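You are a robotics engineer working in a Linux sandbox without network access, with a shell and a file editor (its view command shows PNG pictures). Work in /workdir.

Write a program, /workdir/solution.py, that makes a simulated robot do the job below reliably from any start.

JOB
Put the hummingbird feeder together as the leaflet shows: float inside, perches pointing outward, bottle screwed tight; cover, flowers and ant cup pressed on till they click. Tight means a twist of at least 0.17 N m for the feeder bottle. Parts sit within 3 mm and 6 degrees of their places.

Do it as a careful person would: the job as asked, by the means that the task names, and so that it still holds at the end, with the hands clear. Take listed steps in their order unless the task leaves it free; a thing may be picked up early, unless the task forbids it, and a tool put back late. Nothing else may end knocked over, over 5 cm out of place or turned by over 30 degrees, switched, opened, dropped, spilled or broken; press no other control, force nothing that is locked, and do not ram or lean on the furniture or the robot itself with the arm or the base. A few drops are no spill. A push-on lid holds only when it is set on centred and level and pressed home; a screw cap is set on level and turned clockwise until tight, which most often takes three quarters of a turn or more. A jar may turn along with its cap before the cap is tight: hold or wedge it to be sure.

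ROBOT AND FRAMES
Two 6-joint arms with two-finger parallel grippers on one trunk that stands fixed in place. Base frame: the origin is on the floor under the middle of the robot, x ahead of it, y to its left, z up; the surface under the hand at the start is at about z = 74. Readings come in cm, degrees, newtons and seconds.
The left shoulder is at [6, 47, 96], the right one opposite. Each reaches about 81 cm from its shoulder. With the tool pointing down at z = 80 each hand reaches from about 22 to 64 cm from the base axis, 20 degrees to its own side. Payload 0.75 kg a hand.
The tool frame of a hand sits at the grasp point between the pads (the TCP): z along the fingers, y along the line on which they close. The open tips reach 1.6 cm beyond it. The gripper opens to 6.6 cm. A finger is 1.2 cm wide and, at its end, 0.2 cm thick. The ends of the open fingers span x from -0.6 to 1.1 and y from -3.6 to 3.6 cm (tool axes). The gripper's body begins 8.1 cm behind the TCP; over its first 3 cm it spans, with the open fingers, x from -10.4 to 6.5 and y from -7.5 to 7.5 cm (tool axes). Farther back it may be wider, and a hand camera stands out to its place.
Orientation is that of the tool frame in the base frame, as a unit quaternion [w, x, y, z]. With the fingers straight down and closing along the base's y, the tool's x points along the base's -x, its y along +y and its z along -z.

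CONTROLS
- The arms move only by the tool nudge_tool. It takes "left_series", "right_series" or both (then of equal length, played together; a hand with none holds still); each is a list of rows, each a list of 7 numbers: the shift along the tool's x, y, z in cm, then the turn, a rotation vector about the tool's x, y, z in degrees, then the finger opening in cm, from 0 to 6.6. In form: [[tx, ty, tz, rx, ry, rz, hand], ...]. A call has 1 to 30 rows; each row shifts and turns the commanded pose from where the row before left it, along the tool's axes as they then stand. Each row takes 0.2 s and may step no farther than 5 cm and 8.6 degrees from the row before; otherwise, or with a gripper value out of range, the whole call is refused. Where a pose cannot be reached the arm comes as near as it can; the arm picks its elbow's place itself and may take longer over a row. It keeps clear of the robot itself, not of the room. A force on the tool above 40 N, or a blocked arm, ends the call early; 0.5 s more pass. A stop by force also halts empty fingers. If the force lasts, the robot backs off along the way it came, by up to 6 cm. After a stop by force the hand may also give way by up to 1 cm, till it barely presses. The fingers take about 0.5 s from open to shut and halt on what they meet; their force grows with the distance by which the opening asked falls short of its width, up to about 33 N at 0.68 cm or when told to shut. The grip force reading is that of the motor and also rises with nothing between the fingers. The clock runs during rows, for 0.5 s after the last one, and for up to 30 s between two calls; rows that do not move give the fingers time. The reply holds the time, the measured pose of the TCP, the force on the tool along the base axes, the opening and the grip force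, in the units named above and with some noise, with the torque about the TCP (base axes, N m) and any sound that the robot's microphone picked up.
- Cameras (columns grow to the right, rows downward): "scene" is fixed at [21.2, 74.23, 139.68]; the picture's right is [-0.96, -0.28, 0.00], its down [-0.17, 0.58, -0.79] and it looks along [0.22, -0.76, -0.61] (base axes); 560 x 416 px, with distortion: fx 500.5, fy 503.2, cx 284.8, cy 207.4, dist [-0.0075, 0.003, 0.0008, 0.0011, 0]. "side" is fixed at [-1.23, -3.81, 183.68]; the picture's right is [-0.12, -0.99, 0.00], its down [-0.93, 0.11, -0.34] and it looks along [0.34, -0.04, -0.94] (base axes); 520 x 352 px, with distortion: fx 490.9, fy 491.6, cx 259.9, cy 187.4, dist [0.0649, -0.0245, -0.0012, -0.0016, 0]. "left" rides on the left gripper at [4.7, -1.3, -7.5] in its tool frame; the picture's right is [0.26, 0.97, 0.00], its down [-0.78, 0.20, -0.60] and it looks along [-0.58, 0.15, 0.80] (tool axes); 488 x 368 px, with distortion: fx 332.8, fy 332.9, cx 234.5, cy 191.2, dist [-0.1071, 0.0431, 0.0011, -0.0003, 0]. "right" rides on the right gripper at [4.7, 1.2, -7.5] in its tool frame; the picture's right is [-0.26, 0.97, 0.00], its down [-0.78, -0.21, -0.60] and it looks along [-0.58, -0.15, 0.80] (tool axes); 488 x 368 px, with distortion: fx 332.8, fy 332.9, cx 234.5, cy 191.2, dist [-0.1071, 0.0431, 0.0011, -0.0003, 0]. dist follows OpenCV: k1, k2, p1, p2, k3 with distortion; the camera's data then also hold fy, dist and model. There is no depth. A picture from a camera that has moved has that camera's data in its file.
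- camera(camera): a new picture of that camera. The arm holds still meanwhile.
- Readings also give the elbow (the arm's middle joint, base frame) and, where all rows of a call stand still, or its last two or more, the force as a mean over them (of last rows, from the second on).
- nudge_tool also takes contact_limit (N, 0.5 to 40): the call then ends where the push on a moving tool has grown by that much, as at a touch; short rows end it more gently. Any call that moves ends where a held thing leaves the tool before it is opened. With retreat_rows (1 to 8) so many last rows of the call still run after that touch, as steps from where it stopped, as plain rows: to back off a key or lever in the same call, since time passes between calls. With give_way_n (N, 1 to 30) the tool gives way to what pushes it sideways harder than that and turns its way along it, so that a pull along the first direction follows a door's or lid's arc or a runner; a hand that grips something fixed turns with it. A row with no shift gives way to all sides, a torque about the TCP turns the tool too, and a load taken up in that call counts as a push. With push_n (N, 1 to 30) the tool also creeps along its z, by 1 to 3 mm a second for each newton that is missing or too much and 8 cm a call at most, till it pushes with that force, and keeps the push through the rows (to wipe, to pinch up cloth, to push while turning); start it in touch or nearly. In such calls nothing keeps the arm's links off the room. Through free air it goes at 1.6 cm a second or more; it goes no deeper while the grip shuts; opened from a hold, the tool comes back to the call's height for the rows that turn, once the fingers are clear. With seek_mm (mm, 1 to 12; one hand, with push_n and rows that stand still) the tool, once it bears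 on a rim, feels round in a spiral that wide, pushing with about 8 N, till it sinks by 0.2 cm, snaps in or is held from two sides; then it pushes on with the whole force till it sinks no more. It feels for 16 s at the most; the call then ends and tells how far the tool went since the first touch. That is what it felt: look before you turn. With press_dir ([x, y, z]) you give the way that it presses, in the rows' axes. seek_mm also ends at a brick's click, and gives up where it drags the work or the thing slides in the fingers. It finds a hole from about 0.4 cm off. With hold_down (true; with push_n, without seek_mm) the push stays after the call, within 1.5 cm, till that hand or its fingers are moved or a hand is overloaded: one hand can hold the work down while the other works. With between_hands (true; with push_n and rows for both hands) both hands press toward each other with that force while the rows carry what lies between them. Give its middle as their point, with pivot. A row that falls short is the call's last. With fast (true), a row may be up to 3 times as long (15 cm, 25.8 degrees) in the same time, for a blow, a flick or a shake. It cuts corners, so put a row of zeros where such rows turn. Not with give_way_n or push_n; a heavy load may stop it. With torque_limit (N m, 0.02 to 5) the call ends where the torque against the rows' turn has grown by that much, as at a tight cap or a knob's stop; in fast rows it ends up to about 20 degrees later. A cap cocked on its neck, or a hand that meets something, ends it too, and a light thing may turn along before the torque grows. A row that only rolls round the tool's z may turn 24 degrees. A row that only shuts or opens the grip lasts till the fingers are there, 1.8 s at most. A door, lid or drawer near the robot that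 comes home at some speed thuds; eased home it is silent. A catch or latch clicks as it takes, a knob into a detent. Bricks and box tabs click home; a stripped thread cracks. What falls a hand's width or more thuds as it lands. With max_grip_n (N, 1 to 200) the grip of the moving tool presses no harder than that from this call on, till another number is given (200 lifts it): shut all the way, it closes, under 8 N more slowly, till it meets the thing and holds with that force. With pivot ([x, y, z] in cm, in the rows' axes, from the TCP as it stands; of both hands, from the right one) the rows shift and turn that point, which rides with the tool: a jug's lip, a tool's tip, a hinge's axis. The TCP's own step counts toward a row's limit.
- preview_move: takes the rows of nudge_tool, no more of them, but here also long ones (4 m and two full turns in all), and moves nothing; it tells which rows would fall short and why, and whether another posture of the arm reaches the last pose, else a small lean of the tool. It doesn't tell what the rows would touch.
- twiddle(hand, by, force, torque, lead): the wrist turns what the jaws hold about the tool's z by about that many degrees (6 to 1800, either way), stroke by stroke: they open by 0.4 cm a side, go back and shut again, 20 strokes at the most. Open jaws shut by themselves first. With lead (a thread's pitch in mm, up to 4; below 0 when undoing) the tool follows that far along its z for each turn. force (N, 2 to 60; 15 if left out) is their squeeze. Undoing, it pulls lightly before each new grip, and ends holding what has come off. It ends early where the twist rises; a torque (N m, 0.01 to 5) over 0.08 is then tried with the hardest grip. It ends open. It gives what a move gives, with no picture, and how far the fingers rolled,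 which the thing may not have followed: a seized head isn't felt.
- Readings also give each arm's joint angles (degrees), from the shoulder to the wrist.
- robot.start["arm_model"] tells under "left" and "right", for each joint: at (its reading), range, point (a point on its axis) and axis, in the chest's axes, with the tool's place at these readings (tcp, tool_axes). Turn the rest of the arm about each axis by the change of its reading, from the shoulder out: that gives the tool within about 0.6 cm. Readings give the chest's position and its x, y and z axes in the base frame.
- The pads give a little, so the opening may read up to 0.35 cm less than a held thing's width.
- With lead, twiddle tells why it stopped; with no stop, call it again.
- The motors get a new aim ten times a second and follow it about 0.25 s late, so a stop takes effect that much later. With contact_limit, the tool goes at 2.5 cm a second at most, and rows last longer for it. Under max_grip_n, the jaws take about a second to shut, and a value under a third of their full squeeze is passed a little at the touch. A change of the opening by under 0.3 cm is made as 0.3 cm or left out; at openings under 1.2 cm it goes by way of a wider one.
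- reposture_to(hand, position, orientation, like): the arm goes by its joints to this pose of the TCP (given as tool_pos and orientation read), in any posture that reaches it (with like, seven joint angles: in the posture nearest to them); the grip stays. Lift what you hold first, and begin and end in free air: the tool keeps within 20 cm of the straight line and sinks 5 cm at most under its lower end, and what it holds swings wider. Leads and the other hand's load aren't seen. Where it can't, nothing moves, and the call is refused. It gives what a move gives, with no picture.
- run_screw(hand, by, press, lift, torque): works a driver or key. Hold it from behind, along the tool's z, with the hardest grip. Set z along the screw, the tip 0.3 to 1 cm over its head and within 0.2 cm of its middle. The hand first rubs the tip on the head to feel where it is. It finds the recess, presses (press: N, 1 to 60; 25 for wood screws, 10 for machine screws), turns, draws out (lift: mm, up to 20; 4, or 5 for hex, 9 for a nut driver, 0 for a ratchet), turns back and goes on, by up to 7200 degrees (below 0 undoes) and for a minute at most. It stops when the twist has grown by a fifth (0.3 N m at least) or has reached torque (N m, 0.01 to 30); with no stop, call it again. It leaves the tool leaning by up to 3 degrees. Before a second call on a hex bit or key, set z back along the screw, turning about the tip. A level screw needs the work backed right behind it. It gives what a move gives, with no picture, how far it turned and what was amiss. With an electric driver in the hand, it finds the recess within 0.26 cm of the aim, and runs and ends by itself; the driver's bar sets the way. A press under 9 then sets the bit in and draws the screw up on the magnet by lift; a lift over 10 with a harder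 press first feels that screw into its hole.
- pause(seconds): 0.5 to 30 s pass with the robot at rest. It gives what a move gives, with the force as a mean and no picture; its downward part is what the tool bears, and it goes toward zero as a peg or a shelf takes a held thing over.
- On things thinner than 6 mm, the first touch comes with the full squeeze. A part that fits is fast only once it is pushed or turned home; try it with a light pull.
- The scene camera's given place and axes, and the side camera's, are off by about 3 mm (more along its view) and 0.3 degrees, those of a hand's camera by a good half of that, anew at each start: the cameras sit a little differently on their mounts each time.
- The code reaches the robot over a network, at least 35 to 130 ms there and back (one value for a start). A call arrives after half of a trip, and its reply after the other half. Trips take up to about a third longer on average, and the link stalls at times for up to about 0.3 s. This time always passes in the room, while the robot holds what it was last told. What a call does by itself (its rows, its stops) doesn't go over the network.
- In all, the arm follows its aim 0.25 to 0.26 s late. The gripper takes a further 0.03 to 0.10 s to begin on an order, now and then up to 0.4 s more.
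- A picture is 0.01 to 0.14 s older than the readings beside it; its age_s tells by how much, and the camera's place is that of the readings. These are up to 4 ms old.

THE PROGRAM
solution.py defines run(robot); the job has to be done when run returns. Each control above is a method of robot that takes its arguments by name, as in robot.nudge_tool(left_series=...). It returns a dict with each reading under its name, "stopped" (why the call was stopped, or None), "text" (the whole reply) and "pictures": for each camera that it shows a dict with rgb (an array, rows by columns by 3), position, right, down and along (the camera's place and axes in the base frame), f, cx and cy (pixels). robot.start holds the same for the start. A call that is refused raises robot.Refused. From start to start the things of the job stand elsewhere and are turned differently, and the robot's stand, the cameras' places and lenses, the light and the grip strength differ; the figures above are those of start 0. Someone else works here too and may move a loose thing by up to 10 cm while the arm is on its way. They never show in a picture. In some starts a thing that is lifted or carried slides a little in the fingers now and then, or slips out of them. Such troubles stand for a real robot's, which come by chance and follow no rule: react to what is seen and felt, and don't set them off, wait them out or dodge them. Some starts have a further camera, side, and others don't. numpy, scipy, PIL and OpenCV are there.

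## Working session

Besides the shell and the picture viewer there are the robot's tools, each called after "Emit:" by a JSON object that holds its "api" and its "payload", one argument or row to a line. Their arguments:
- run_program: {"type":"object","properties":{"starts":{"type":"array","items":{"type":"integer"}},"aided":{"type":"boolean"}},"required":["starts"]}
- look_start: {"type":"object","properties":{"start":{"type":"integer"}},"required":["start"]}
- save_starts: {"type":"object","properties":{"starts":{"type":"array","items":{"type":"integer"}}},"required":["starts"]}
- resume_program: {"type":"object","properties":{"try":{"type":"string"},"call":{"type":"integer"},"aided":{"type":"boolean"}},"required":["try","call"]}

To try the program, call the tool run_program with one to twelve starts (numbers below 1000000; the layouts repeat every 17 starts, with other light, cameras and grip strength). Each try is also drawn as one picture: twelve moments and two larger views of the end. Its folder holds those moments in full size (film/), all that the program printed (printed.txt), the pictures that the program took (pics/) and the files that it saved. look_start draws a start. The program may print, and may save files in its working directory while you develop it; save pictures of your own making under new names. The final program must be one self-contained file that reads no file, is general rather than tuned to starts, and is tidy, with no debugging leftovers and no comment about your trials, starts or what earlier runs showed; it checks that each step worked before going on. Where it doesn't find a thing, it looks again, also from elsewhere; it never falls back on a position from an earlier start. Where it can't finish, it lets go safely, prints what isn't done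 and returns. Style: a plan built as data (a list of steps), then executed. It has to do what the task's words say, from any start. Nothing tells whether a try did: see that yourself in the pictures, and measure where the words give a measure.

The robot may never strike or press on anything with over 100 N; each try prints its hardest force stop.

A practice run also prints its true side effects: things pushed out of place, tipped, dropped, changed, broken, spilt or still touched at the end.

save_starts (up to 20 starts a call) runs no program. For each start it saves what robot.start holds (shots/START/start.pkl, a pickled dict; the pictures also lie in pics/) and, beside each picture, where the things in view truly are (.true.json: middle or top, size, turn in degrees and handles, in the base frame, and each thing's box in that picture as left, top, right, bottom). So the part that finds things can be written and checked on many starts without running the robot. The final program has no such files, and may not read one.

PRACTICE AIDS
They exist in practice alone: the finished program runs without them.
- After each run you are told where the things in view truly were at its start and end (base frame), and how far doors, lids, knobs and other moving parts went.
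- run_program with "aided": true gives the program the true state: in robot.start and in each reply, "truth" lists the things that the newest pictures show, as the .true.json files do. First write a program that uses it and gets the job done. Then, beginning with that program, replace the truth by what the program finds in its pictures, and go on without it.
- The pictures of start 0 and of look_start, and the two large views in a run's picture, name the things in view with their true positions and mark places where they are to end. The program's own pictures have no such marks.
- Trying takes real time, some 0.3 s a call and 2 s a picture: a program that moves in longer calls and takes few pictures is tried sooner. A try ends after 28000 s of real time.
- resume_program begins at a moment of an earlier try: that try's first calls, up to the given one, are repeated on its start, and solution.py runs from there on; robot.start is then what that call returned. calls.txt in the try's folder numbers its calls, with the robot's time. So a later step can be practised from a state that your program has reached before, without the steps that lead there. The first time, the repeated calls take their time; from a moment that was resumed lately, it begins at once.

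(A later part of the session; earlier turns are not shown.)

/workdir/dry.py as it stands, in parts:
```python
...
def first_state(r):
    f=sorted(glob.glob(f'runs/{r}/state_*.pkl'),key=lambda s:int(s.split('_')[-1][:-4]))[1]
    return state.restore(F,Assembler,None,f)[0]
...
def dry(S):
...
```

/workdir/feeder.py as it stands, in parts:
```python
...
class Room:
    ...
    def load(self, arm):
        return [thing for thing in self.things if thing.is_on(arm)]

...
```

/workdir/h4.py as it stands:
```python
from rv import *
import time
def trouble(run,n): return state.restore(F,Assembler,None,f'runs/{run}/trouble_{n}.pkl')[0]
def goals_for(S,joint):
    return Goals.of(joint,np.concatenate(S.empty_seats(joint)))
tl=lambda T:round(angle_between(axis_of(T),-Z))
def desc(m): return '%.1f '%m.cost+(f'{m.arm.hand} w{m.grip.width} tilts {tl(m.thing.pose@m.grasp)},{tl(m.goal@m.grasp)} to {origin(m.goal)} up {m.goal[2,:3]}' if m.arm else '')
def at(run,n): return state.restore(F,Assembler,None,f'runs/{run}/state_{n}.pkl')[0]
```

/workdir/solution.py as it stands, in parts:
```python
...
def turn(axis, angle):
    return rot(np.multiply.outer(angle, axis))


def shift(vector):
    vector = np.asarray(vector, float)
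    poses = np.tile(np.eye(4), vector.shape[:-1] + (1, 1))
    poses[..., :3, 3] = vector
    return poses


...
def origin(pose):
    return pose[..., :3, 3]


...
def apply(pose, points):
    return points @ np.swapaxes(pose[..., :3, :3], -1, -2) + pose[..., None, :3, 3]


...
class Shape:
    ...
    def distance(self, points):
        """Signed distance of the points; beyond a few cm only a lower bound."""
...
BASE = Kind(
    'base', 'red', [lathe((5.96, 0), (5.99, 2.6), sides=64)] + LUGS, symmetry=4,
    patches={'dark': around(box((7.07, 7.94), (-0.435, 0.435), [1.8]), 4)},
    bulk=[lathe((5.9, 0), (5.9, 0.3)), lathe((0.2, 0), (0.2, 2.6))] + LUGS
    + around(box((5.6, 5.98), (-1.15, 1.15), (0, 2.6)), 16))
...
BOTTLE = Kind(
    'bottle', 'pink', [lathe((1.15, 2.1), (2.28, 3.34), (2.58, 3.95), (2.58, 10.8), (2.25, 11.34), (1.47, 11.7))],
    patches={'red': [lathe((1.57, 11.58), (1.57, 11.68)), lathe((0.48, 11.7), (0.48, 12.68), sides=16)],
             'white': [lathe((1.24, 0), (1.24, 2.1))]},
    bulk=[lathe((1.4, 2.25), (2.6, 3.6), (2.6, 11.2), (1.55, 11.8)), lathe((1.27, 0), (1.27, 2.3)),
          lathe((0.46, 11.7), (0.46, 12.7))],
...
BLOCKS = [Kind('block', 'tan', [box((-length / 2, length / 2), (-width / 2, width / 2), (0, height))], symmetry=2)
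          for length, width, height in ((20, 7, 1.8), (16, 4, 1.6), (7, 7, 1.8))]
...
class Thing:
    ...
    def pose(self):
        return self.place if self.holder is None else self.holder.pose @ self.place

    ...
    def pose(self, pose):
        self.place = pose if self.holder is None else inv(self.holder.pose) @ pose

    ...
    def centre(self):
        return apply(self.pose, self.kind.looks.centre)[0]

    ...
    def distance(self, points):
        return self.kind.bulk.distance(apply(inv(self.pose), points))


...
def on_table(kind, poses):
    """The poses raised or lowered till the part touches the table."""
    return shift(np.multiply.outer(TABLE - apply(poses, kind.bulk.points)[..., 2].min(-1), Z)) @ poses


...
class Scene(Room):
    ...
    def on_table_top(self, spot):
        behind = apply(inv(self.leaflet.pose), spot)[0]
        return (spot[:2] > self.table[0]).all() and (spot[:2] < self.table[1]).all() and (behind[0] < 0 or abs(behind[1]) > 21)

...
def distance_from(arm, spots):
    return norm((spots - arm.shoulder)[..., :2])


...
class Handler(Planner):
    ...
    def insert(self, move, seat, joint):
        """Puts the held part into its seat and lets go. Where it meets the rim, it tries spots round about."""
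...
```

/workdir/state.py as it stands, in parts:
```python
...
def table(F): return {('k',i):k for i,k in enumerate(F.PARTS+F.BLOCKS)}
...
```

Emit:
{"api": "run_program", "payload": {
  "starts": [105,106,107,108,109,110,111,112,113,114,115,116]
}}

```text
start 105: the program ran to its end; ended at 1086 s after 837 calls; force stops 0; side effects: none; picture: runs/034_start105/film.png
truly, at the start (base frame, cm): feeder base middle [27.8, 12.6, 75.3], turned 1.0 degrees; feeder float middle [29.3, 37.2, 74.9], turned 129.0 degrees; feeder perch middle [21.7, -19.2, 74.5], turned -53.0 degrees; feeder perch middle [55.5, -17.0, 74.5], turned -7.0 degrees; feeder perch middle [46.9, -27.9, 74.5], turned -38.0 degrees; feeder perch middle [39.5, -28.6, 74.5], turned -76.0 degrees; feeder cover middle [28.5, 48.8, 75.5], turned 169.0 degrees; feeder flower middle [45.6, 24.6, 75.2], turned -152.0 degrees; feeder flower middle [37.1, 34.9, 75.2], turned -82.0 degrees; feeder flower middle [22.1, 24.1, 75.2], turned 88.0 degrees; feeder flower middle [36.0, 24.7, 75.2], turned 11.0 degrees; feeder bottle middle [42.1, -7.7, 80.3], turned -118.0 degrees; ant cup middle [44.5, -17.7, 75.9], turned 115.0 degrees; flower block middle [43.5, 39.0, 74.8], turned -90.0 degrees; perch block middle [28.5, -13.0, 74.9], turned -90.0 degrees; bottle block middle [42.1, -7.7, 74.9], turned -118.0 degrees
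truly, at the end (base frame, cm): feeder base middle [32.0, 10.3, 75.3], turned -1.0 degrees; feeder float middle [32.1, 10.3, 75.3], turned 129.0 degrees; feeder perch middle [40.9, 10.1, 75.8], turned -1.0 degrees; feeder perch middle [23.1, 10.4, 75.8], turned 179.0 degrees; feeder perch middle [32.1, 19.2, 75.8], turned 89.0 degrees; feeder perch middle [31.9, 1.3, 75.8], turned -91.0 degrees; feeder cover middle [32.0, 10.3, 77.5], turned 180.0 degrees; feeder flower middle [32.0, 14.6, 77.5], turned 126.0 degrees; feeder flower middle [32.0, 5.9, 77.5], turned -54.0 degrees; feeder flower middle [27.7, 10.2, 77.5], turned -108.0 degrees; feeder flower middle [36.3, 10.2, 77.5], turned -73.0 degrees; feeder bottle middle [32.0, 10.3, 83.5], turned -48.0 degrees; ant cup middle [32.0, 10.3, 90.8], turned 128.0 degrees; flower block middle [43.5, 39.0, 74.8], turned -90.0 degrees
  the right arm cannot reach that far
The feeder is assembled.

start 106: the program ran to its end; ended at 966 s after 741 calls; force stops 0; side effects: none; picture: runs/034_start106/film.png
truly, at the start (base frame, cm): feeder base middle [43.7, -3.5, 75.3], turned 88.0 degrees; feeder float middle [49.0, 10.8, 74.9], turned -24.0 degrees; feeder perch middle [27.0, 6.6, 74.5], turned -105.0 degrees; feeder perch middle [40.4, -45.3, 74.5], turned 2.0 degrees; feeder perch middle [28.8, -11.8, 74.5], turned 159.0 degrees; feeder perch middle [24.8, -20.8, 74.5], turned 104.0 degrees; feeder cover middle [33.2, 29.7, 75.5], turned -89.0 degrees; feeder flower middle [35.9, 19.2, 75.2], turned 115.0 degrees; feeder flower middle [48.3, 43.5, 75.2], turned 45.0 degrees; feeder flower middle [54.2, 28.2, 75.2], turned -95.0 degrees; feeder flower middle [53.8, 18.9, 75.2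], turned -3.0 degrees; feeder bottle middle [43.6, -19.0, 80.3], turned -65.0 degrees; ant cup middle [41.2, -33.1, 75.9], turned 3.0 degrees; bottle block middle [43.6, -19.0, 74.9], turned -65.0 degrees; perch block middle [33.5, -28.0, 74.9], turned -90.0 degrees; flower block middle [48.5, 24.0, 74.8], turned -90.0 degrees
truly, at the end (base frame, cm): feeder base middle [37.8, 4.3, 75.3], turned -6.0 degrees; feeder perch middle [46.6, 3.4, 75.8], turned -6.0 degrees; feeder perch middle [36.9, -4.6, 75.8], turned -96.0 degrees; feeder perch middle [38.6, 13.2, 75.8], turned 85.0 degrees; feeder perch middle [28.9, 5.2, 75.8], turned 174.0 degrees; feeder cover middle [37.8, 4.3, 77.5], turned -96.0 degrees; feeder flower middle [38.3, 8.6, 77.5], turned 30.0 degrees; feeder flower middle [42.0, 3.9, 77.5], turned 138.0 degrees; feeder flower middle [33.5, 4.8, 77.5], turned 84.0 degrees; feeder flower middle [37.3, 0.0, 77.5], turned -168.0 degrees; feeder bottle middle [37.8, 4.3, 83.5], turned 73.0 degrees; ant cup middle [37.8, 4.3, 90.8], turned 175.0 degrees; perch block middle [33.5, -28.0, 74.9], turned -90.0 degrees
  the left arm was stopped: stopped in row 8 (left hand): the held thing left the tool; the commanded pose is now the measured one
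  the right arm was stopped: stopped in row 10 (right hand): the held thing left the tool; the commanded pose is now the measured one
The feeder is assembled.

start 107: the program ran to its end; ended at 1042 s after 745 calls; force stops 0; side effects: none; picture: runs/034_start107/film.png
truly, at the start (base frame, cm): feeder base middle [52.9, 8.3, 75.3], turned -172.0 degrees; feeder float middle [41.6, 22.5, 74.9], turned -140.0 degrees; feeder perch middle [64.0, -17.1, 74.5], turned 114.0 degrees; feeder perch middle [57.1, -21.2, 74.5], turned 124.0 degrees; feeder perch middle [38.3, 0.5, 74.5], turned 70.0 degrees; feeder perch middle [47.6, -35.5, 74.5], turned -55.0 degrees; feeder cover middle [44.6, 41.2, 75.5], turned 76.0 degrees; feeder flower middle [35.1, 12.9, 75.2], turned 157.0 degrees; feeder flower middle [59.1, 22.1, 75.2], turned -22.0 degrees; feeder flower middle [63.9, 41.1, 75.2], turned 82.0 degrees; feeder flower middle [49.4, 25.3, 75.2], turned 13.0 degrees; feeder bottle middle [58.4, -9.1, 80.3], turned -84.0 degrees; ant cup middle [57.8, -34.9, 75.9], turned -175.0 degrees; perch block middle [43.5, -18.0, 74.9], turned -90.0 degrees; bottle block middle [58.4, -9.1, 74.9], turned -84.0 degrees; flower block middle [58.5, 34.0, 74.8], turned -90.0 degrees
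truly, at the end (base frame, cm): feeder base middle [47.5, 58.6, 75.3], turned 179.0 degrees; feeder float middle [47.6, 58.6, 75.3], turned 126.0 degrees; feeder perch middle [56.5, 58.4, 75.8], turned -2.0 degrees; feeder perch middle [47.4, 49.7, 75.8], turned -91.0 degrees; feeder perch middle [47.8, 67.5, 75.8], turned 89.0 degrees; feeder perch middle [38.6, 58.8, 75.8], turned 179.0 degrees; feeder cover middle [47.5, 58.6, 77.5], turned 0.0 degrees; feeder flower middle [51.9, 58.5, 77.5], turned -72.0 degrees; feeder flower middle [47.6, 63.0, 77.5], turned 89.0 degrees; feeder flower middle [43.2, 58.7, 77.5], turned 126.0 degrees; feeder flower middle [47.6, 54.4, 77.5], turned 55.0 degrees; feeder bottle middle [47.5, 58.6, 83.5], turned 106.0 degrees; ant cup middle [47.5, 58.6, 90.8], turned -136.0 degrees; flower block middle [58.5, 34.0, 74.8], turned -90.0 degrees
The feeder is assembled.

start 108: the program ran to its end; ended at 872 s after 637 calls; force stops 0; side effects: none; picture: runs/034_start108/film.png
truly, at the start (base frame, cm): feeder base middle [35.4, -2.6, 75.3], turned -44.0 degrees; feeder float middle [28.2, 24.0, 74.9], turned -13.0 degrees; feeder perch middle [57.5, -25.1, 74.5], turned 6.0 degrees; feeder perch middle [33.6, -45.9, 74.5], turned -98.0 degrees; feeder perch middle [26.7, -18.7, 74.5], turned 174.0 degrees; feeder perch middle [25.7, -40.5, 74.5], turned -120.0 degrees; feeder cover middle [34.7, 36.8, 75.5], turned -164.0 degrees; feeder flower middle [46.2, 37.9, 75.2], turned 45.0 degrees; feeder flower middle [37.6, 14.0, 75.2], turned -71.0 degrees; feeder flower middle [51.7, 11.7, 75.2], turned -112.0 degrees; feeder flower middle [51.8, 3.9, 75.2], turned 110.0 degrees; feeder bottle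 middle [62.3, -37.2, 76.6], turned -41.0 degrees; ant cup middle [63.9, -27.1, 75.9], turned -175.0 degrees; flower block middle [48.5, 24.0, 74.8], turned -90.0 degrees; perch block middle [33.5, -28.0, 74.9], turned -90.0 degrees; bottle block middle [47.5, -21.0, 74.9], turned -90.0 degrees
truly, at the end (base frame, cm): feeder base middle [34.7, -2.0, 75.3], turned -42.0 degrees; feeder float middle [34.7, -1.9, 75.3], turned -115.0 degrees; feeder perch middle [41.4, -7.9, 75.8], turned -42.0 degrees; feeder perch middle [28.1, 4.0, 75.8], turned 138.0 degrees; feeder perch middle [28.7, -8.5, 75.8], turned -132.0 degrees; feeder perch middle [40.7, 4.6, 75.8], turned 48.0 degrees; feeder cover middle [34.7, -2.0, 77.5], turned -42.0 degrees; feeder flower middle [38.0, -4.8, 77.5], turned 29.0 degrees; feeder flower middle [37.7, 1.2, 77.5], turned -24.0 degrees; feeder flower middle [31.8, -5.2, 77.5], turned -150.0 degrees; feeder flower middle [31.6, 1.0, 77.5], turned 84.0 degrees; feeder bottle middle [34.7, -2.0, 83.5], turned 100.0 degrees; ant cup middle [34.7, -2.0, 90.8], turned -76.0 degrees; perch block middle [33.5, -28.0, 74.9], turned -90.0 degrees
The feeder is assembled.

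start 109: the program ran to its end; ended at 1013 s after 794 calls; force stops 0; side effects: none; picture: runs/034_start109/film.png
truly, at the start (base frame, cm): feeder base middle [46.5, 9.0, 75.3], turned -90.0 degrees; feeder float middle [44.8, 22.1, 74.9], turned 121.0 degrees; feeder perch middle [58.8, 2.5, 74.5], turned 80.0 degrees; feeder perch middle [30.5, 7.1, 74.5], turned 154.0 degrees; feeder perch middle [40.9, -34.8, 74.5], turned 0.0 degrees; feeder perch middle [31.4, -10.5, 74.5], turned 81.0 degrees; feeder cover middle [38.6, 41.4, 75.5], turned -123.0 degrees; feeder flower middle [62.3, 41.3, 75.2], turned 26.0 degrees; feeder flower middle [31.6, 24.5, 75.2], turned -2.0 degrees; feeder flower middle [55.0, 22.3, 75.2], turned -41.0 degrees; feeder flower middle [58.8, 29.8, 75.2], turned -77.0 degrees; feeder bottle middle [70.4, -25.6, 76.6], turned -1.0 degrees; ant cup middle [50.5, -22.3, 75.9], turned 107.0 degrees; flower block middle [53.5, 34.0, 74.8], turned -90.0 degrees; perch block middle [38.5, -18.0, 74.9], turned -90.0 degrees; feeder leaflet middle [71.9, 9.0, 87.3], turned -90.0 degrees
truly, at the end (base frame, cm): feeder base middle [55.8, -43.5, 75.3], turned 149.0 degrees; feeder float middle [55.8, -43.5, 75.3], turned 117.0 degrees; feeder perch middle [48.2, -38.9, 75.8], turned 149.0 degrees; feeder perch middle [51.3, -51.1, 75.8], turned -120.0 degrees; feeder perch middle [60.4, -35.8, 75.8], turned 60.0 degrees; feeder perch middle [63.5, -48.1, 75.8], turned -31.0 degrees; feeder cover middle [55.8, -43.5, 77.5], turned -31.0 degrees; feeder flower middle [52.1, -41.2, 77.5], turned 130.0 degrees; feeder flower middle [58.1, -39.8, 77.5], turned 41.0 degrees; feeder flower middle [59.6, -45.7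, 77.5], turned 23.0 degrees; feeder flower middle [53.6, -47.3, 77.5], turned -121.0 degrees; feeder bottle middle [55.8, -43.5, 83.5], turned 53.0 degrees; ant cup middle [55.8, -43.5, 90.8], turned 28.0 degrees; flower block middle [53.5, 34.0, 74.8], turned -90.0 degrees
The feeder is assembled.

start 110: the program ran to its end; ended at 961 s after 696 calls; force stops 0; side effects: none; picture: runs/034_start110/film.png
truly, at the start (base frame, cm): feeder base middle [41.1, 2.2, 75.3], turned 107.0 degrees; feeder float middle [45.8, 16.4, 74.9], turned 2.0 degrees; feeder perch middle [56.7, 11.2, 74.5], turned 68.0 degrees; feeder perch middle [29.5, -17.9, 75.5], turned -52.0 degrees; feeder perch middle [40.1, -40.4, 74.5], turned 15.0 degrees; feeder perch middle [55.7, -24.3, 74.5], turned 150.0 degrees; feeder cover middle [34.9, 30.4, 75.5], turned -85.0 degrees; feeder flower middle [33.7, 18.0, 75.2], turned 107.0 degrees; feeder flower middle [35.7, 43.8, 75.2], turned -4.0 degrees; feeder flower middle [44.9, 35.3, 75.2], turned -63.0 degrees; feeder flower middle [63.8, 43.9, 75.2], turned -117.0 degrees; feeder bottle middle [57.5, -4.9, 76.6], turned 70.0 degrees; ant cup middle [59.2, -34.1, 75.9], turned 161.0 degrees; perch block middle [36.4, -22.7, 74.9], turned -89.0 degrees; bottle block middle [52.5, -16.0, 74.9], turned -90.0 degrees; feeder leaflet middle [71.9, 4.0, 87.3], turned -90.0 degrees
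truly, at the end (base frame, cm): feeder base middle [35.1, 2.1, 75.3], turned 84.0 degrees; feeder float middle [35.1, 2.2, 75.3], turned 87.0 degrees; feeder perch middle [36.0, 11.0, 75.8], turned 84.0 degrees; feeder perch middle [44.0, 1.2, 75.8], turned -7.0 degrees; feeder perch middle [26.2, 3.1, 75.8], turned 174.0 degrees; feeder perch middle [34.1, -6.7, 75.8], turned -97.0 degrees; feeder cover middle [35.1, 2.1, 77.5], turned -96.0 degrees; feeder flower middle [30.9, 2.6, 77.5], turned -6.0 degrees; feeder flower middle [35.5, 6.3, 77.5], turned -95.0 degrees; feeder flower middle [39.4, 1.7, 77.5], turned -42.0 degrees; feeder flower middle [34.6, -2.2, 77.5], turned -167.0 degrees; feeder bottle middle [35.1, 2.1, 83.5], turned -11.0 degrees; ant cup middle [35.1, 2.1, 90.8], turned -162.0 degrees; perch block middle [36.4, -22.7, 74.9], turned -89.0 degrees; flower block middle [53.5, 29.0, 74.8], turned -90.0 degrees
The feeder is assembled.

start 111: the program ran to its end; ended at 830 s after 600 calls; force stops 0; side effects: none; picture: runs/034_start111/film.png
truly, at the start (base frame, cm): feeder base middle [40.2, 19.8, 75.3], turned -92.0 degrees; feeder float middle [46.2, 61.9, 74.9], turned 80.0 degrees; feeder perch middle [58.2, -9.3, 74.5], turned 98.0 degrees; feeder perch middle [27.6, -11.6, 75.3], turned -17.0 degrees; feeder perch middle [27.0, 5.0, 74.5], turned -91.0 degrees; feeder perch middle [40.7, -11.3, 74.5], turned 139.0 degrees; feeder cover middle [38.0, 50.1, 75.5], turned -177.0 degrees; feeder flower middle [33.2, 36.1, 75.2], turned -61.0 degrees; feeder flower middle [63.0, 45.2, 75.2], turned -115.0 degrees; feeder flower middle [27.4, 18.2, 75.2], turned 38.0 degrees; feeder flower middle [52.5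, 24.9, 75.2], turned 61.0 degrees; feeder bottle middle [44.1, 0.8, 80.3], turned -74.0 degrees; ant cup middle [51.5, -15.8, 75.9], turned 176.0 degrees; perch block middle [31.2, -9.6, 74.9], turned -105.0 degrees; bottle block middle [44.1, 0.8, 74.9], turned -74.0 degrees; flower block middle [48.5, 44.0, 74.8], turned -90.0 degrees
truly, at the end (base frame, cm): feeder base middle [40.7, 19.6, 75.3], turned -94.0 degrees; feeder float middle [40.7, 19.6, 75.3], turned 75.0 degrees; feeder perch middle [31.8, 20.2, 75.8], turned 176.0 degrees; feeder perch middle [40.0, 10.7, 75.8], turned -94.0 degrees; feeder perch middle [49.6, 19.0, 75.8], turned -4.0 degrees; feeder perch middle [41.3, 28.5, 75.8], turned 86.0 degrees; feeder cover middle [40.7, 19.6, 77.5], turned 176.0 degrees; feeder flower middle [40.4, 15.3, 77.5], turned -58.0 degrees; feeder flower middle [36.5, 19.9, 77.5], turned -22.0 degrees; feeder flower middle [41.1, 23.9, 77.5], turned -23.0 degrees; feeder flower middle [45.0, 19.3, 77.5], turned -3.0 degrees; feeder bottle middle [40.7, 19.6, 83.5], turned 80.0 degrees; ant cup middle [40.7, 19.6, 90.8], turned -51.0 degrees; flower block middle [48.5, 44.0, 74.8], turned -90.0 degrees
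The feeder is assembled.

start 112: the program ran to its end; ended at 900 s after 673 calls; force stops 0; side effects: none; picture: runs/034_start112/film.png
truly, at the start (base frame, cm): feeder base middle [44.2, -4.1, 75.3], turned -91.0 degrees; feeder float middle [52.8, 8.8, 74.9], turned 21.0 degrees; feeder perch middle [30.0, 0.2, 74.5], turned 140.0 degrees; feeder perch middle [53.0, -34.7, 74.5], turned 176.0 degrees; feeder perch middle [60.9, -28.0, 74.5], turned 8.0 degrees; feeder perch middle [46.1, -37.1, 74.5], turned -135.0 degrees; feeder cover middle [39.6, 32.8, 75.5], turned 80.0 degrees; feeder flower middle [58.8, 23.8, 75.2], turned 168.0 degrees; feeder flower middle [58.1, 0.2, 75.2], turned -172.0 degrees; feeder flower middle [64.5, 24.3, 75.2], turned 159.0 degrees; feeder flower middle [58.2, -10.1, 75.2], turned -51.0 degrees; feeder bottle middle [47.5, -48.3, 76.6], turned -141.0 degrees; ant cup middle [70.5, -27.6, 75.9], turned 24.0 degrees; perch block middle [38.5, -28.0, 74.9], turned -90.0 degrees; flower block middle [53.5, 24.0, 74.8], turned -90.0 degrees; bottle block middle [52.5, -21.0, 74.9], turned -90.0 degrees
truly, at the end (base frame, cm): feeder base middle [40.1, -7.2, 75.3], turned -92.0 degrees; feeder float middle [40.0, -7.3, 75.3], turned -24.0 degrees; feeder perch middle [49.0, -7.5, 75.8], turned -2.0 degrees; feeder perch middle [39.9, -16.2, 75.8], turned -91.0 degrees; feeder perch middle [40.3, 1.7, 75.8], turned 89.0 degrees; feeder perch middle [31.2, -7.0, 75.8], turned 179.0 degrees; feeder cover middle [40.1, -7.2, 77.5], turned -1.0 degrees; feeder flower middle [40.1, -2.8, 77.5], turned 106.0 degrees; feeder flower middle [44.3, -7.3, 77.5], turned -144.0 degrees; feeder flower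 middle [35.7, -7.1, 77.5], turned 161.0 degrees; feeder flower middle [40.0, -11.5, 77.5], turned -164.0 degrees; feeder bottle middle [40.1, -7.2, 83.5], turned 96.0 degrees; ant cup middle [40.1, -7.2, 90.8], turned -20.0 degrees; perch block middle [38.5, -28.0, 74.9], turned -90.0 degrees
The feeder is assembled.

start 113: the program ran to its end; ended at 871 s after 652 calls; force stops 0; side effects: none; picture: runs/034_start113/film.png
truly, at the start (base frame, cm): feeder base middle [39.2, 1.9, 75.3], turned -136.0 degrees; feeder float middle [36.4, 26.9, 74.9], turned -102.0 degrees; feeder perch middle [38.1, -23.6, 75.3], turned 166.0 degrees; feeder perch middle [60.3, -17.8, 74.5], turned 157.0 degrees; feeder perch middle [36.0, -40.1, 74.5], turned -83.0 degrees; feeder perch middle [53.8, -27.1, 74.5], turned -89.0 degrees; feeder cover middle [32.6, 43.5, 75.5], turned -149.0 degrees; feeder flower middle [26.3, 23.4, 75.2], turned 151.0 degrees; feeder flower middle [57.3, 41.4, 75.2], turned -146.0 degrees; feeder flower middle [24.1, 3.4, 75.2], turned 174.0 degrees; feeder flower middle [37.9, 18.8, 75.2], turned -107.0 degrees; feeder bottle middle [46.1, -15.5, 80.3], turned -90.0 degrees; ant cup middle [45.6, -27.5, 75.9], turned 105.0 degrees; perch block middle [33.8, -22.8, 74.9], turned -100.0 degrees; bottle block middle [46.1, -15.5, 74.9], turned -90.0 degrees; flower block middle [48.5, 29.0, 74.8], turned -90.0 degrees
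truly, at the end (base frame, cm): feeder base middle [49.6, -46.3, 75.3], turned -178.0 degrees; feeder float middle [49.6, -46.3, 75.3], turned -8.0 degrees; feeder perch middle [40.7, -46.6, 75.8], turned -178.0 degrees; feeder perch middle [58.5, -46.0, 75.8], turned 3.0 degrees; feeder perch middle [49.3, -37.4, 75.8], turned 92.0 degrees; feeder perch middle [49.9, -55.2, 75.8], turned -88.0 degrees; feeder cover middle [49.6, -46.3, 77.5], turned -88.0 degrees; feeder flower middle [53.9, -46.1, 77.5], turned 56.0 degrees; feeder flower middle [49.8, -50.7, 77.5], turned -105.0 degrees; feeder flower middle [45.4, -46.5, 77.5], turned 2.0 degrees; feeder flower middle [49.4, -42.1, 77.5], turned -88.0 degrees; feeder bottle middle [49.6, -46.3, 83.5], turned 80.0 degrees; ant cup middle [49.6, -46.3, 90.8], turned -73.0 degrees; flower block middle [48.5, 29.0, 74.8], turned -90.0 degrees; perch block middle [33.8, -22.8, 74.9], turned -100.0 degrees
  the right arm was stopped: stopped in row 6 (right hand): the held thing left the tool; the commanded pose is now the measured one
  the right arm cannot reach that far
The feeder is assembled.

start 114: the program ran to its end; ended at 934 s after 702 calls; force stops 0; side effects: none; picture: runs/034_start114/film.png
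truly, at the start (base frame, cm): feeder base middle [50.4, 1.0, 75.3], turned 21.0 degrees; feeder float middle [37.9, 20.1, 74.9], turned -156.0 degrees; feeder perch middle [36.0, -3.9, 74.5], turned 97.0 degrees; feeder perch middle [75.8, -27.9, 74.5], turned -8.0 degrees; feeder perch middle [37.0, -40.4, 74.5], turned -144.0 degrees; feeder perch middle [37.2, -15.3, 74.5], turned 7.0 degrees; feeder cover middle [43.8, 41.5, 75.5], turned 44.0 degrees; feeder flower middle [51.4, 27.9, 75.2], turned 165.0 degrees; feeder flower middle [54.7, 16.9, 75.2], turned -77.0 degrees; feeder flower middle [60.5, 41.6, 75.2], turned 127.0 degrees; feeder flower middle [52.9, 21.6, 75.2], turned -24.0 degrees; feeder bottle middle [49.5, -42.4, 76.6], turned 159.0 degrees; ant cup middle [53.1, -29.4, 75.9], turned 95.0 degrees; perch block middle [43.5, -23.0, 74.9], turned -90.0 degrees; bottle block middle [57.5, -16.0, 74.9], turned -90.0 degrees; flower block middle [58.5, 29.0, 74.8], turned -90.0 degrees
truly, at the end (base frame, cm): feeder base middle [40.2, 8.3, 75.3], turned 58.0 degrees; feeder perch middle [35.4, 0.7, 75.8], turned -123.0 degrees; feeder perch middle [47.7, 3.5, 75.8], turned -33.0 degrees; feeder perch middle [32.6, 13.0, 75.8], turned 149.0 degrees; feeder perch middle [44.9, 15.8, 75.8], turned 58.0 degrees; feeder cover middle [40.2, 8.3, 77.5], turned -31.0 degrees; feeder flower middle [42.4, 12.0, 77.5], turned 150.0 degrees; feeder flower middle [36.5, 10.6, 77.5], turned 148.0 degrees; feeder flower middle [38.0, 4.7, 77.5], turned 94.0 degrees; feeder flower middle [43.8, 6.0, 77.5], turned -140.0 degrees; feeder bottle middle [40.2, 8.3, 83.5], turned 115.0 degrees; ant cup middle [40.2, 8.3, 90.8], turned -91.0 degrees; perch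 block middle [43.5, -23.0, 74.9], turned -90.0 degrees
  the right arm cannot reach that far
The feeder is assembled.

start 115: the program ran to its end; ended at 912 s after 693 calls; force stops 0; side effects: none; picture: runs/034_start115/film.png
truly, at the start (base frame, cm): feeder base middle [29.9, 0.7, 75.3], turned 114.0 degrees; feeder float middle [45.3, 10.7, 74.9], turned -96.0 degrees; feeder perch middle [40.7, -38.8, 74.5], turned 24.0 degrees; feeder perch middle [22.5, -24.1, 74.5], turned -88.0 degrees; feeder perch middle [23.0, -36.9, 74.5], turned 3.0 degrees; feeder perch middle [43.7, -30.2, 74.5], turned 171.0 degrees; feeder cover middle [32.9, 24.1, 75.5], turned 172.0 degrees; feeder flower middle [27.1, 45.8, 75.2], turned -110.0 degrees; feeder flower middle [21.9, 21.3, 75.2], turned 124.0 degrees; feeder flower middle [41.2, 41.8, 75.2], turned 88.0 degrees; feeder flower middle [46.1, 5.0, 75.2], turned 46.0 degrees; feeder bottle middle [46.4, -4.7, 76.6], turned -152.0 degrees; ant cup middle [62.2, -26.1, 75.9], turned 89.0 degrees; perch block middle [28.5, -23.0, 74.9], turned -90.0 degrees; bottle block middle [42.5, -16.0, 74.9], turned -90.0 degrees; flower block middle [43.5, 29.0, 74.8], turned -90.0 degrees
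truly, at the end (base frame, cm): feeder base middle [30.5, 0.3, 75.3], turned 108.0 degrees; feeder float middle [30.5, 0.4, 75.3], turned -110.0 degrees; feeder perch middle [27.8, 8.8, 75.8], turned 108.0 degrees; feeder perch middle [39.0, 3.1, 75.8], turned 18.0 degrees; feeder perch middle [22.0, -2.4, 75.8], turned -162.0 degrees; feeder perch middle [33.4, -8.1, 75.8], turned -71.0 degrees; feeder cover middle [30.5, 0.3, 77.5], turned -71.0 degrees; feeder flower middle [31.9, -3.8, 77.5], turned -72.0 degrees; feeder flower middle [29.1, 4.4, 77.5], turned -160.0 degrees; feeder flower middle [26.4, -1.1, 77.5], turned -145.0 degrees; feeder flower middle [34.6, 1.8, 77.5], turned 128.0 degrees; feeder bottle middle [30.5, 0.3, 83.5], turned -15.0 degrees; ant cup middle [30.5, 0.3, 90.8], turned 1.0 degrees; flower block middle [43.5, 29.0, 74.8], turned -90.0 degrees; perch block middle [28.5, -23.0, 74.9], turned -90.0 degrees
  the right arm was stopped: out of reach
The feeder is assembled.

start 116: the program ran to its end; ended at 952 s after 683 calls; force stops 0; side effects: none; picture: runs/034_start116/film.png
truly, at the start (base frame, cm): feeder base middle [38.1, 4.7, 75.3], turned 4.0 degrees; feeder float middle [38.4, 20.0, 74.9], turned 52.0 degrees; feeder perch middle [51.8, -22.3, 74.5], turned 165.0 degrees; feeder perch middle [30.8, -38.3, 74.5], turned -131.0 degrees; feeder perch middle [51.0, -30.1, 74.5], turned -54.0 degrees; feeder perch middle [43.7, -23.4, 74.5], turned -105.0 degrees; feeder cover middle [29.1, 33.4, 75.5], turned 53.0 degrees; feeder flower middle [30.2, 46.7, 75.2], turned 158.0 degrees; feeder flower middle [24.1, 9.3, 75.2], turned 73.0 degrees; feeder flower middle [44.9, 19.3, 75.2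], turned 53.0 degrees; feeder flower middle [55.8, 46.3, 75.2], turned 178.0 degrees; feeder bottle middle [41.1, -11.0, 80.3], turned -83.0 degrees; ant cup middle [36.5, -23.9, 75.9], turned -102.0 degrees; bottle block middle [41.1, -11.0, 74.9], turned -83.0 degrees; perch block middle [28.5, -18.0, 74.9], turned -90.0 degrees; feeder leaflet middle [61.9, 9.0, 87.3], turned -90.0 degrees
truly, at the end (base frame, cm): feeder base middle [37.7, 5.0, 75.3], turned -8.0 degrees; feeder float middle [37.6, 5.1, 75.3], turned -143.0 degrees; feeder perch middle [36.4, -3.8, 75.8], turned -98.0 degrees; feeder perch middle [46.5, 3.8, 75.8], turned -8.0 degrees; feeder perch middle [38.9, 13.8, 75.8], turned 83.0 degrees; feeder perch middle [28.8, 6.2, 75.8], turned 173.0 degrees; feeder cover middle [37.7, 5.0, 77.5], turned 83.0 degrees; feeder flower middle [37.0, 0.8, 77.5], turned 172.0 degrees; feeder flower middle [38.3, 9.2, 77.5], turned -26.0 degrees; feeder flower middle [42.0, 4.5, 77.5], turned 47.0 degrees; feeder flower middle [33.4, 5.5, 77.5], turned -62.0 degrees; feeder bottle middle [37.7, 5.0, 83.5], turned -52.0 degrees; ant cup middle [37.7, 5.0, 90.8], turned -133.0 degrees; flower block middle [43.5, 34.0, 74.8], turned -90.0 degrees
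  the left arm was stopped: stopped in row 6 (left hand): the held thing left the tool; the commanded pose is now the measured one
  the flower has turned in the fingers
The feeder is assembled.
```

View /workdir/runs/034_start113/film.png

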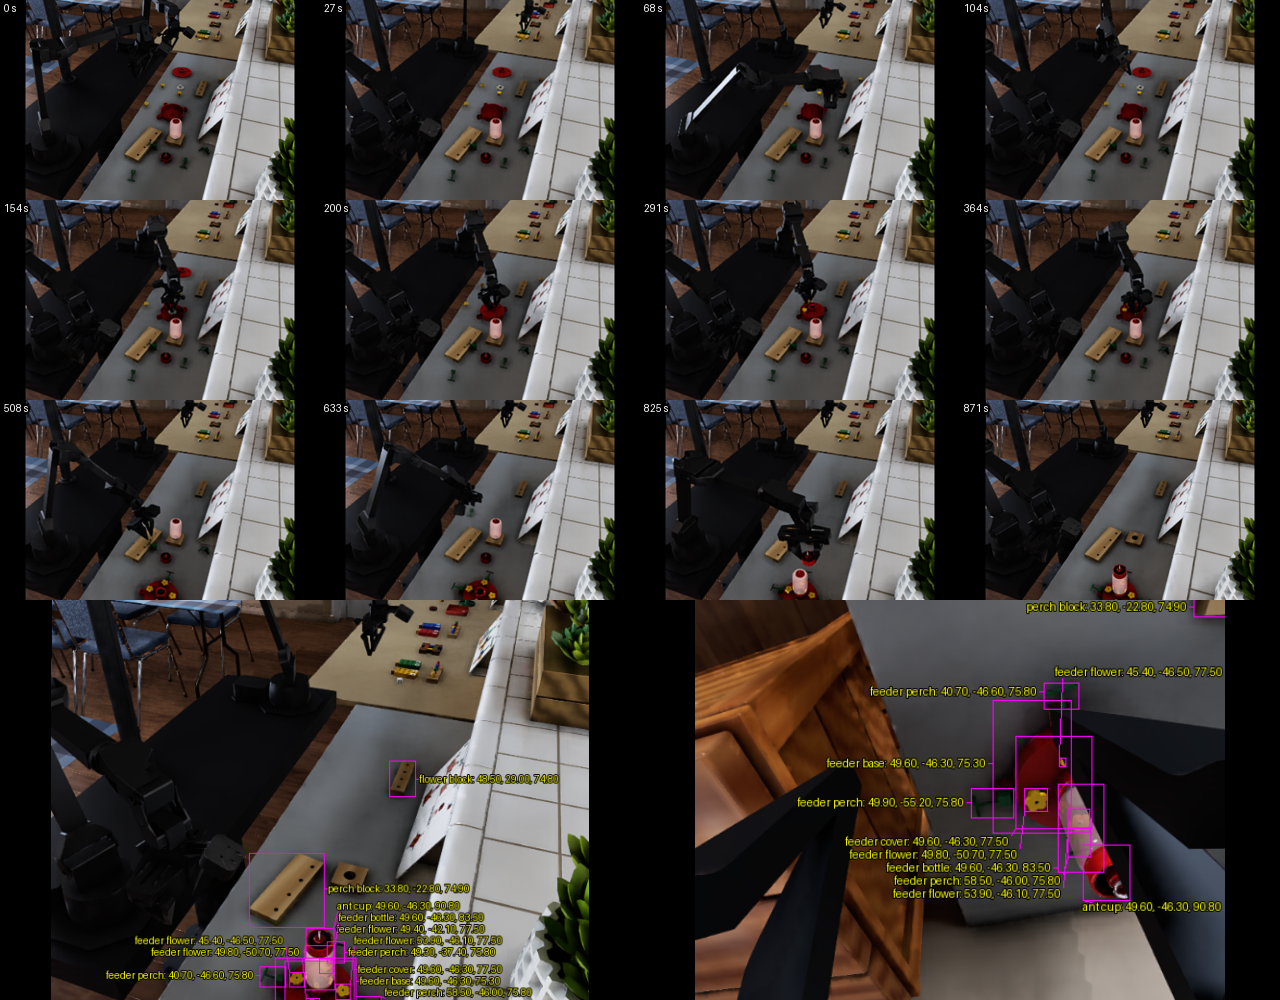

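```bash
cd /workdir && cp feeder.py scratch/solution_034.py && cp -r src scratch/src_034; head -30 runs/034_start113/calls.txt | cut -c1-200; ls runs/034_start113/pics | wc -l; du -sh runs; df -h /workdir | tail -1
```

```text
1 4.0 s nudge_tool
2 4.8 s nudge_tool
3 9.6 s nudge_tool
4 9.7 s camera
5 12.1 s nudge_tool
6 12.2 s camera
7 14.8 s nudge_tool
8 14.9 s camera
9 17.3 s nudge_tool
10 17.4 s camera
11 19.8 s nudge_tool
12 19.9 s camera
13 22.3 s nudge_tool
14 22.4 s camera
15 24.8 s nudge_tool
16 24.8 s camera
17 27.2 s nudge_tool
18 27.3 s camera
19 29.5 s nudge_tool
20 30.3 s nudge_tool
21 31.3 s nudge_tool
22 31.3 s camera
23 33.8 s nudge_tool
24 33.8 s camera
25 36.4 s nudge_tool
26 36.5 s camera
27 38.9 s nudge_tool
28 39.0 s camera
29 41.4 s nudge_tool
30 41.5 s camera
288
4.8G	runs
/dev/vda        252G  6.2G   75G   8% /
```

```bash
cd /workdir && cat > c1.py <<'E'
import json,glob,numpy as np
np.set_printoptions(precision=1,suppress=True,linewidth=200)
L={}
for s in range(17):
    th={}
    for f in glob.glob(f'shots/{s}/pics/*.true.json'):
        for t in json.load(open(f))['things']: th[(t['name'],*t['centre'])]=t
    L[s]=list(th.values())
    d={}
    for t in L[s]: d.setdefault(t['name'].replace('feeder ',''),[]).append(t)
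    fb=np.array(d['flower block'][0]['centre'][:2])
    print(s,fb,' '.join('%s%s'%(k[:3] if 'block' not in k else k[0]+'B',''.join('(%.0f,%.0f%s)'%(*(np.array(t['centre'][:2])-fb),'' if t['tilt'] in(0,38) else ' t%d'%t['tilt']) for t in v)) for k,v in sorted(d.items()) if k!='flower block'))
E
python c1.py
```

```text
0 [53.5 19. ] ant(3,-52) bas(-8,-26) bot(1,-41) bB(1,-41) cov(-12,4) flo(-12,-10) flo(-5,16)(6,7)(-23,-14)(-20,-7) per(-22,-58)(-16,-39)(-3,-75)(-21,-22) pB(-15,-52)
1 [48.5 39. ] ant(-7,-53) bas(-4,-28) bot(6,-55 t90) bB(-1,-45) cov(-13,2) flo(-20,-11) flo(1,-12)(11,7)(-10,-12)(-7,14) per(-9,-42)(-18,-68)(-11,-66)(-22,-46) pB(-15,-52)
2 [48.5 29. ] ant(-6,-54) bas(-11,-24) bot(8,-55 t90) bB(-1,-45) cov(-13,7) flo(-22,-7) flo(11,8)(9,4)(-12,20)(-11,-6) per(-8,-42)(-22,-72)(-23,-52)(-23,-46) pB(-15,-52)
3 [43.5 39. ] ant(1,-57) bas(-16,-26) bot(-1,-47) bB(-1,-47) cov(-15,10) flo(-14,-2) flo(2,-14)(-6,-4)(-21,-15)(-8,-14) per(-22,-58)(12,-56)(3,-67)(-4,-68) pB(-15,-52)
4 [48.5 24. ] ant(-7,-57) bas(-5,-28) bot(-5,-43) bB(-5,-43) cov(-15,6) flo(0,-13) flo(-13,-5)(-0,20)(6,4)(5,-5) per(-22,-17)(-8,-69)(-20,-36)(-24,-45) pB(-15,-52)
5 [58.5 34. ] ant(-1,-69) bas(-6,-26) bot(-0,-43) bB(-0,-43) cov(-14,7) flo(-17,-12) flo(-23,-21)(1,-12)(5,7)(-9,-9) per(6,-51)(-1,-55)(-20,-34)(-11,-70) pB(-15,-52)
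6 [48.5 24. ] ant(15,-51) bas(-13,-27) bot(14,-61 t90) bB(-1,-45) cov(-14,13) flo(-20,0) flo(-2,14)(-11,-10)(3,-12)(3,-20) per(9,-49)(-15,-70)(-22,-43)(-23,-64) pB(-15,-52)
7 [53.5 34. ] ant(-3,-56) bas(-7,-25) bot(17,-60 t90) bB(-1,-45) cov(-15,7) flo(-9,-12) flo(9,7)(-22,-10)(2,-12)(5,-4) per(5,-32)(-23,-27)(-13,-69)(-22,-44) pB(-15,-52)
8 [53.5 29. ] ant(6,-63) bas(-12,-27) bot(4,-34 t90) bB(-1,-45) cov(-19,1) flo(-8,-13) flo(-20,-11)(-18,15)(-9,6)(10,15) per(3,-18)(-24,-47 t180)(-13,-69)(2,-53) pB(-17,-52)
9 [48.5 44. ] ant(3,-60) bas(-8,-24) bot(-4,-43) bB(-4,-43) cov(-10,6) flo(-2,18) flo(-15,-8)(14,1)(-21,-26)(4,-19) per(10,-53)(-21,-56 t10)(-22,-39)(-8,-55) pB(-17,-54)
10 [53.5 24. ] ant(17,-52) bas(-9,-28) bot(-6,-72 t90) bB(-1,-45) cov(-14,9) flo(-1,-15) flo(5,-0)(5,-24)(11,0)(5,-34) per(-24,-24)(-0,-59)(7,-52)(-7,-61) pB(-15,-52)
11 [48.5 29. ] ant(-3,-56) bas(-9,-27) bot(-2,-44) bB(-2,-44) cov(-16,14) flo(-12,-2) flo(-22,-6)(9,12)(-24,-26)(-11,-10) per(-10,-53 t10)(12,-47)(-12,-69)(5,-56) pB(-15,-52)
12 [58.5 29. ] ant(-5,-58) bas(-8,-28) bot(-9,-71 t90) bB(-1,-45) cov(-15,12) flo(-21,-9) flo(-7,-1)(-4,-12)(2,13)(-6,-7) per(-22,-33)(17,-57)(-22,-69)(-21,-44) pB(-15,-52)
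13 [43.5 29. ] ant(19,-55) bas(-14,-28) bot(3,-34 t90) bB(-1,-45) cov(-11,-5) flo(2,-18) flo(-16,17)(-22,-8)(-2,13)(3,-24) per(-3,-68)(-21,-53)(-20,-66)(0,-59) pB(-15,-52)
14 [43.5 34. ] ant(-7,-58) bas(-5,-29) bot(-2,-45) bB(-2,-45) cov(-14,-1) flo(-5,-14) flo(-13,13)(-19,-25)(1,-15)(12,12) per(8,-56)(-13,-72)(8,-64)(0,-57) pB(-15,-52)
15 [43.5 34. ] ant(9,-53) bas(-4,-24) bot(-18,-11 t90) cov(-11,14) flo(12,4) flo(6,10)(-10,3)(5,-3)(-14,-2) lea(18,-25) per(-18,-24)(-20,-72)(-15,-64)(-22,-60) pB(-15,-52)
16 [43.5 39. ] ant(-3,-55) bas(-14,-26) bot(-16,-72 t90) bB(-1,-45) cov(-15,3) flo(-22,-11) flo(-13,13)(-10,-6)(-8,-11)(1,-12) per(-9,-42 t90)(9,-62)(-22,-46)(13,-51) pB(-15,-52)
```

```bash
cd /workdir && cat > mix.py <<'E'
"""mix.py seed0 seed1 : dry runs on made-up layouts"""
from dry import *
RUNS='033_start45 030_start31 030_start34 030_start35 030_start36 030_start37 030_start39 030_start41 030_start42 030_start46 033_start32 033_start33 033_start38 033_start40 033_start43 033_start44 033_start47'.split()
BOX={'base':((-16,-4),(-29,-24)),'cover':((-19,-10),(-5,14)),'float':((-24,14),(-24,20)),'flower':((-24,14),(-34,20)),'perch':((-24,17),(-75,-17)),'ant cup':((-8,19),(-69,-50)),'bottle':((-18,17),(-72,-11))}
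def layout(seed):
    rng=np.random.default_rng(seed); S=first_state(RUNS[seed%17])
    fb=[t for t in S.things if t.kind is BLOCKS[0]]; fb=fb[0].centre[:2] if fb else origin(S.leaflet.pose)[:2]+[-7,21]
    keep=[t for t in S.things if t.kind in BLOCKS or t.kind is BOTTLE and t.pose[2,2]>.9]
    todo=[t for t in S.things if t not in keep]
    for t in todo:
        for _ in range(2000):
            xy=fb+[rng.uniform(*b) for b in BOX[t.kind.name]]
            rest=t.kind.rests[1 if t.kind is BOTTLE else 0]
            t.pose=on_table(t.kind,shift([*xy,0])@turn(Z,rng.uniform(0,360))@rest@shift(-t.kind.looks.centre))
            pts=apply(t.pose,t.kind.bulk.points)
            if pts[:,0].min()>max(20,S.table[0,0]-1) and pts[:,0].max()<S.table[1,0]-1 and pts[:,1].min()>S.table[0,1]+2 and S.on_table_top(t.centre) and min(distance_from(a,t.centre) for a in S.arms)<72 \
               and all(min(o.distance(pts).min(),t.distance(apply(o.pose,o.kind.bulk.points)).min())>(1.8 if o.kind in BLOCKS or t.kind is not BASE else 2.5) for o in keep+[S.leaflet]): break
        t.lost=False; keep.append(t)
    return S
if __name__=='__main__':
    for seed in range(int(sys.argv[1]),int(sys.argv[2])):
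        S=layout(seed); t0=time.time(); c=S.feeder.centre
        try: r=dry(S)
        except Exception as e: r='!!! CRASH %r'%e
        print(seed,'base %.0f,%.0f'%(c[0],c[1]),r,'%.0fs'%(time.time()-t0),flush=True)
E
python - <<'E'
import sys; sys.path.insert(0,'/workdir')
from mix import *
S=layout(1); print([(t.kind.name,*t.centre.round().tolist()) for t in S.things]); print([ (b.looks.radius) for b in BLOCKS])
E
cp scratch/dev_solution.py solution.py; cat solution.py; (nohup nice python mix.py 0 60 > scratch/mix_a.txt 2>&1 &)
```

```text
[('base', 22.0, -45.0, 75.0), ('cover', 17.0, -18.0, 76.0), ('bottle', 41.0, -11.0, 81.0), ('ant cup', 33.0, -75.0, 75.0), ('flower', 24.0, -3.0, 75.0), ('flower', 37.0, -46.0, 75.0), ('flower', 33.0, -50.0, 75.0), ('flower', 30.0, -2.0, 75.0), ('perch', 44.0, -45.0, 75.0), ('perch', 39.0, -53.0, 75.0), ('perch', 34.0, -37.0, 75.0), ('perch', 39.0, -37.0, 75.0), ('float', 39.0, -29.0, 75.0), ('block', 44.0, 34.0, 75.0), ('block', 41.0, -11.0, 75.0), ('block', 29.0, -18.0, 75.0)]
[np.float64(10.63296760081587), np.float64(8.284926070883191), np.float64(5.030904491242106)]
import sys; sys.path.insert(0,'/workdir')
from exp import *
def run(robot): full(robot)
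```

```bash
cd /workdir && pkill -f mix.py; sed -i 's/t.kind is BLOCKS\[0\]/t.kind is BLOCKS[1]/' mix.py && python - <<'E'
import sys; sys.path.insert(0,'/workdir')
from mix import *
for s in (1,2):
    S=layout(s); print([(t.kind.name,*t.centre.round().tolist()) for t in S.things])
E
(nohup nice python mix.py 0 60 > scratch/mix_a.txt 2>&1 &) ; sleep 1
```

```text
[('base', 34.0, 9.0, 75.0), ('cover', 33.0, 35.0, 76.0), ('bottle', 41.0, -11.0, 81.0), ('ant cup', 58.0, -28.0, 75.0), ('flower', 30.0, 26.0, 75.0), ('flower', 56.0, 39.0, 75.0), ('flower', 49.0, 33.0, 75.0), ('flower', 21.0, 28.0, 75.0), ('perch', 22.0, -4.0, 75.0), ('perch', 44.0, -26.0, 75.0), ('perch', 52.0, -30.0, 75.0), ('perch', 28.0, -37.0, 75.0), ('float', 53.0, 48.0, 75.0), ('block', 44.0, 34.0, 75.0), ('block', 41.0, -11.0, 75.0), ('block', 29.0, -18.0, 75.0)]
[('base', 41.0, -8.0, 75.0), ('cover', 35.0, 26.0, 76.0), ('bottle', 55.0, -22.0, 81.0), ('ant cup', 51.0, -48.0, 75.0), ('flower', 46.0, 22.0, 75.0), ('flower', 54.0, 38.0, 75.0), ('flower', 49.0, 34.0, 75.0), ('flower', 42.0, 36.0, 75.0), ('perch', 58.0, -49.0, 75.0), ('perch', 34.0, -53.0, 75.0), ('perch', 61.0, -32.0, 75.0), ('perch', 50.0, 1.0, 75.0), ('float', 30.0, 9.0, 75.0), ('block', 55.0, -22.0, 75.0), ('block', 53.0, 20.0, 75.0), ('block', 39.0, -33.0, 75.0)]
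```

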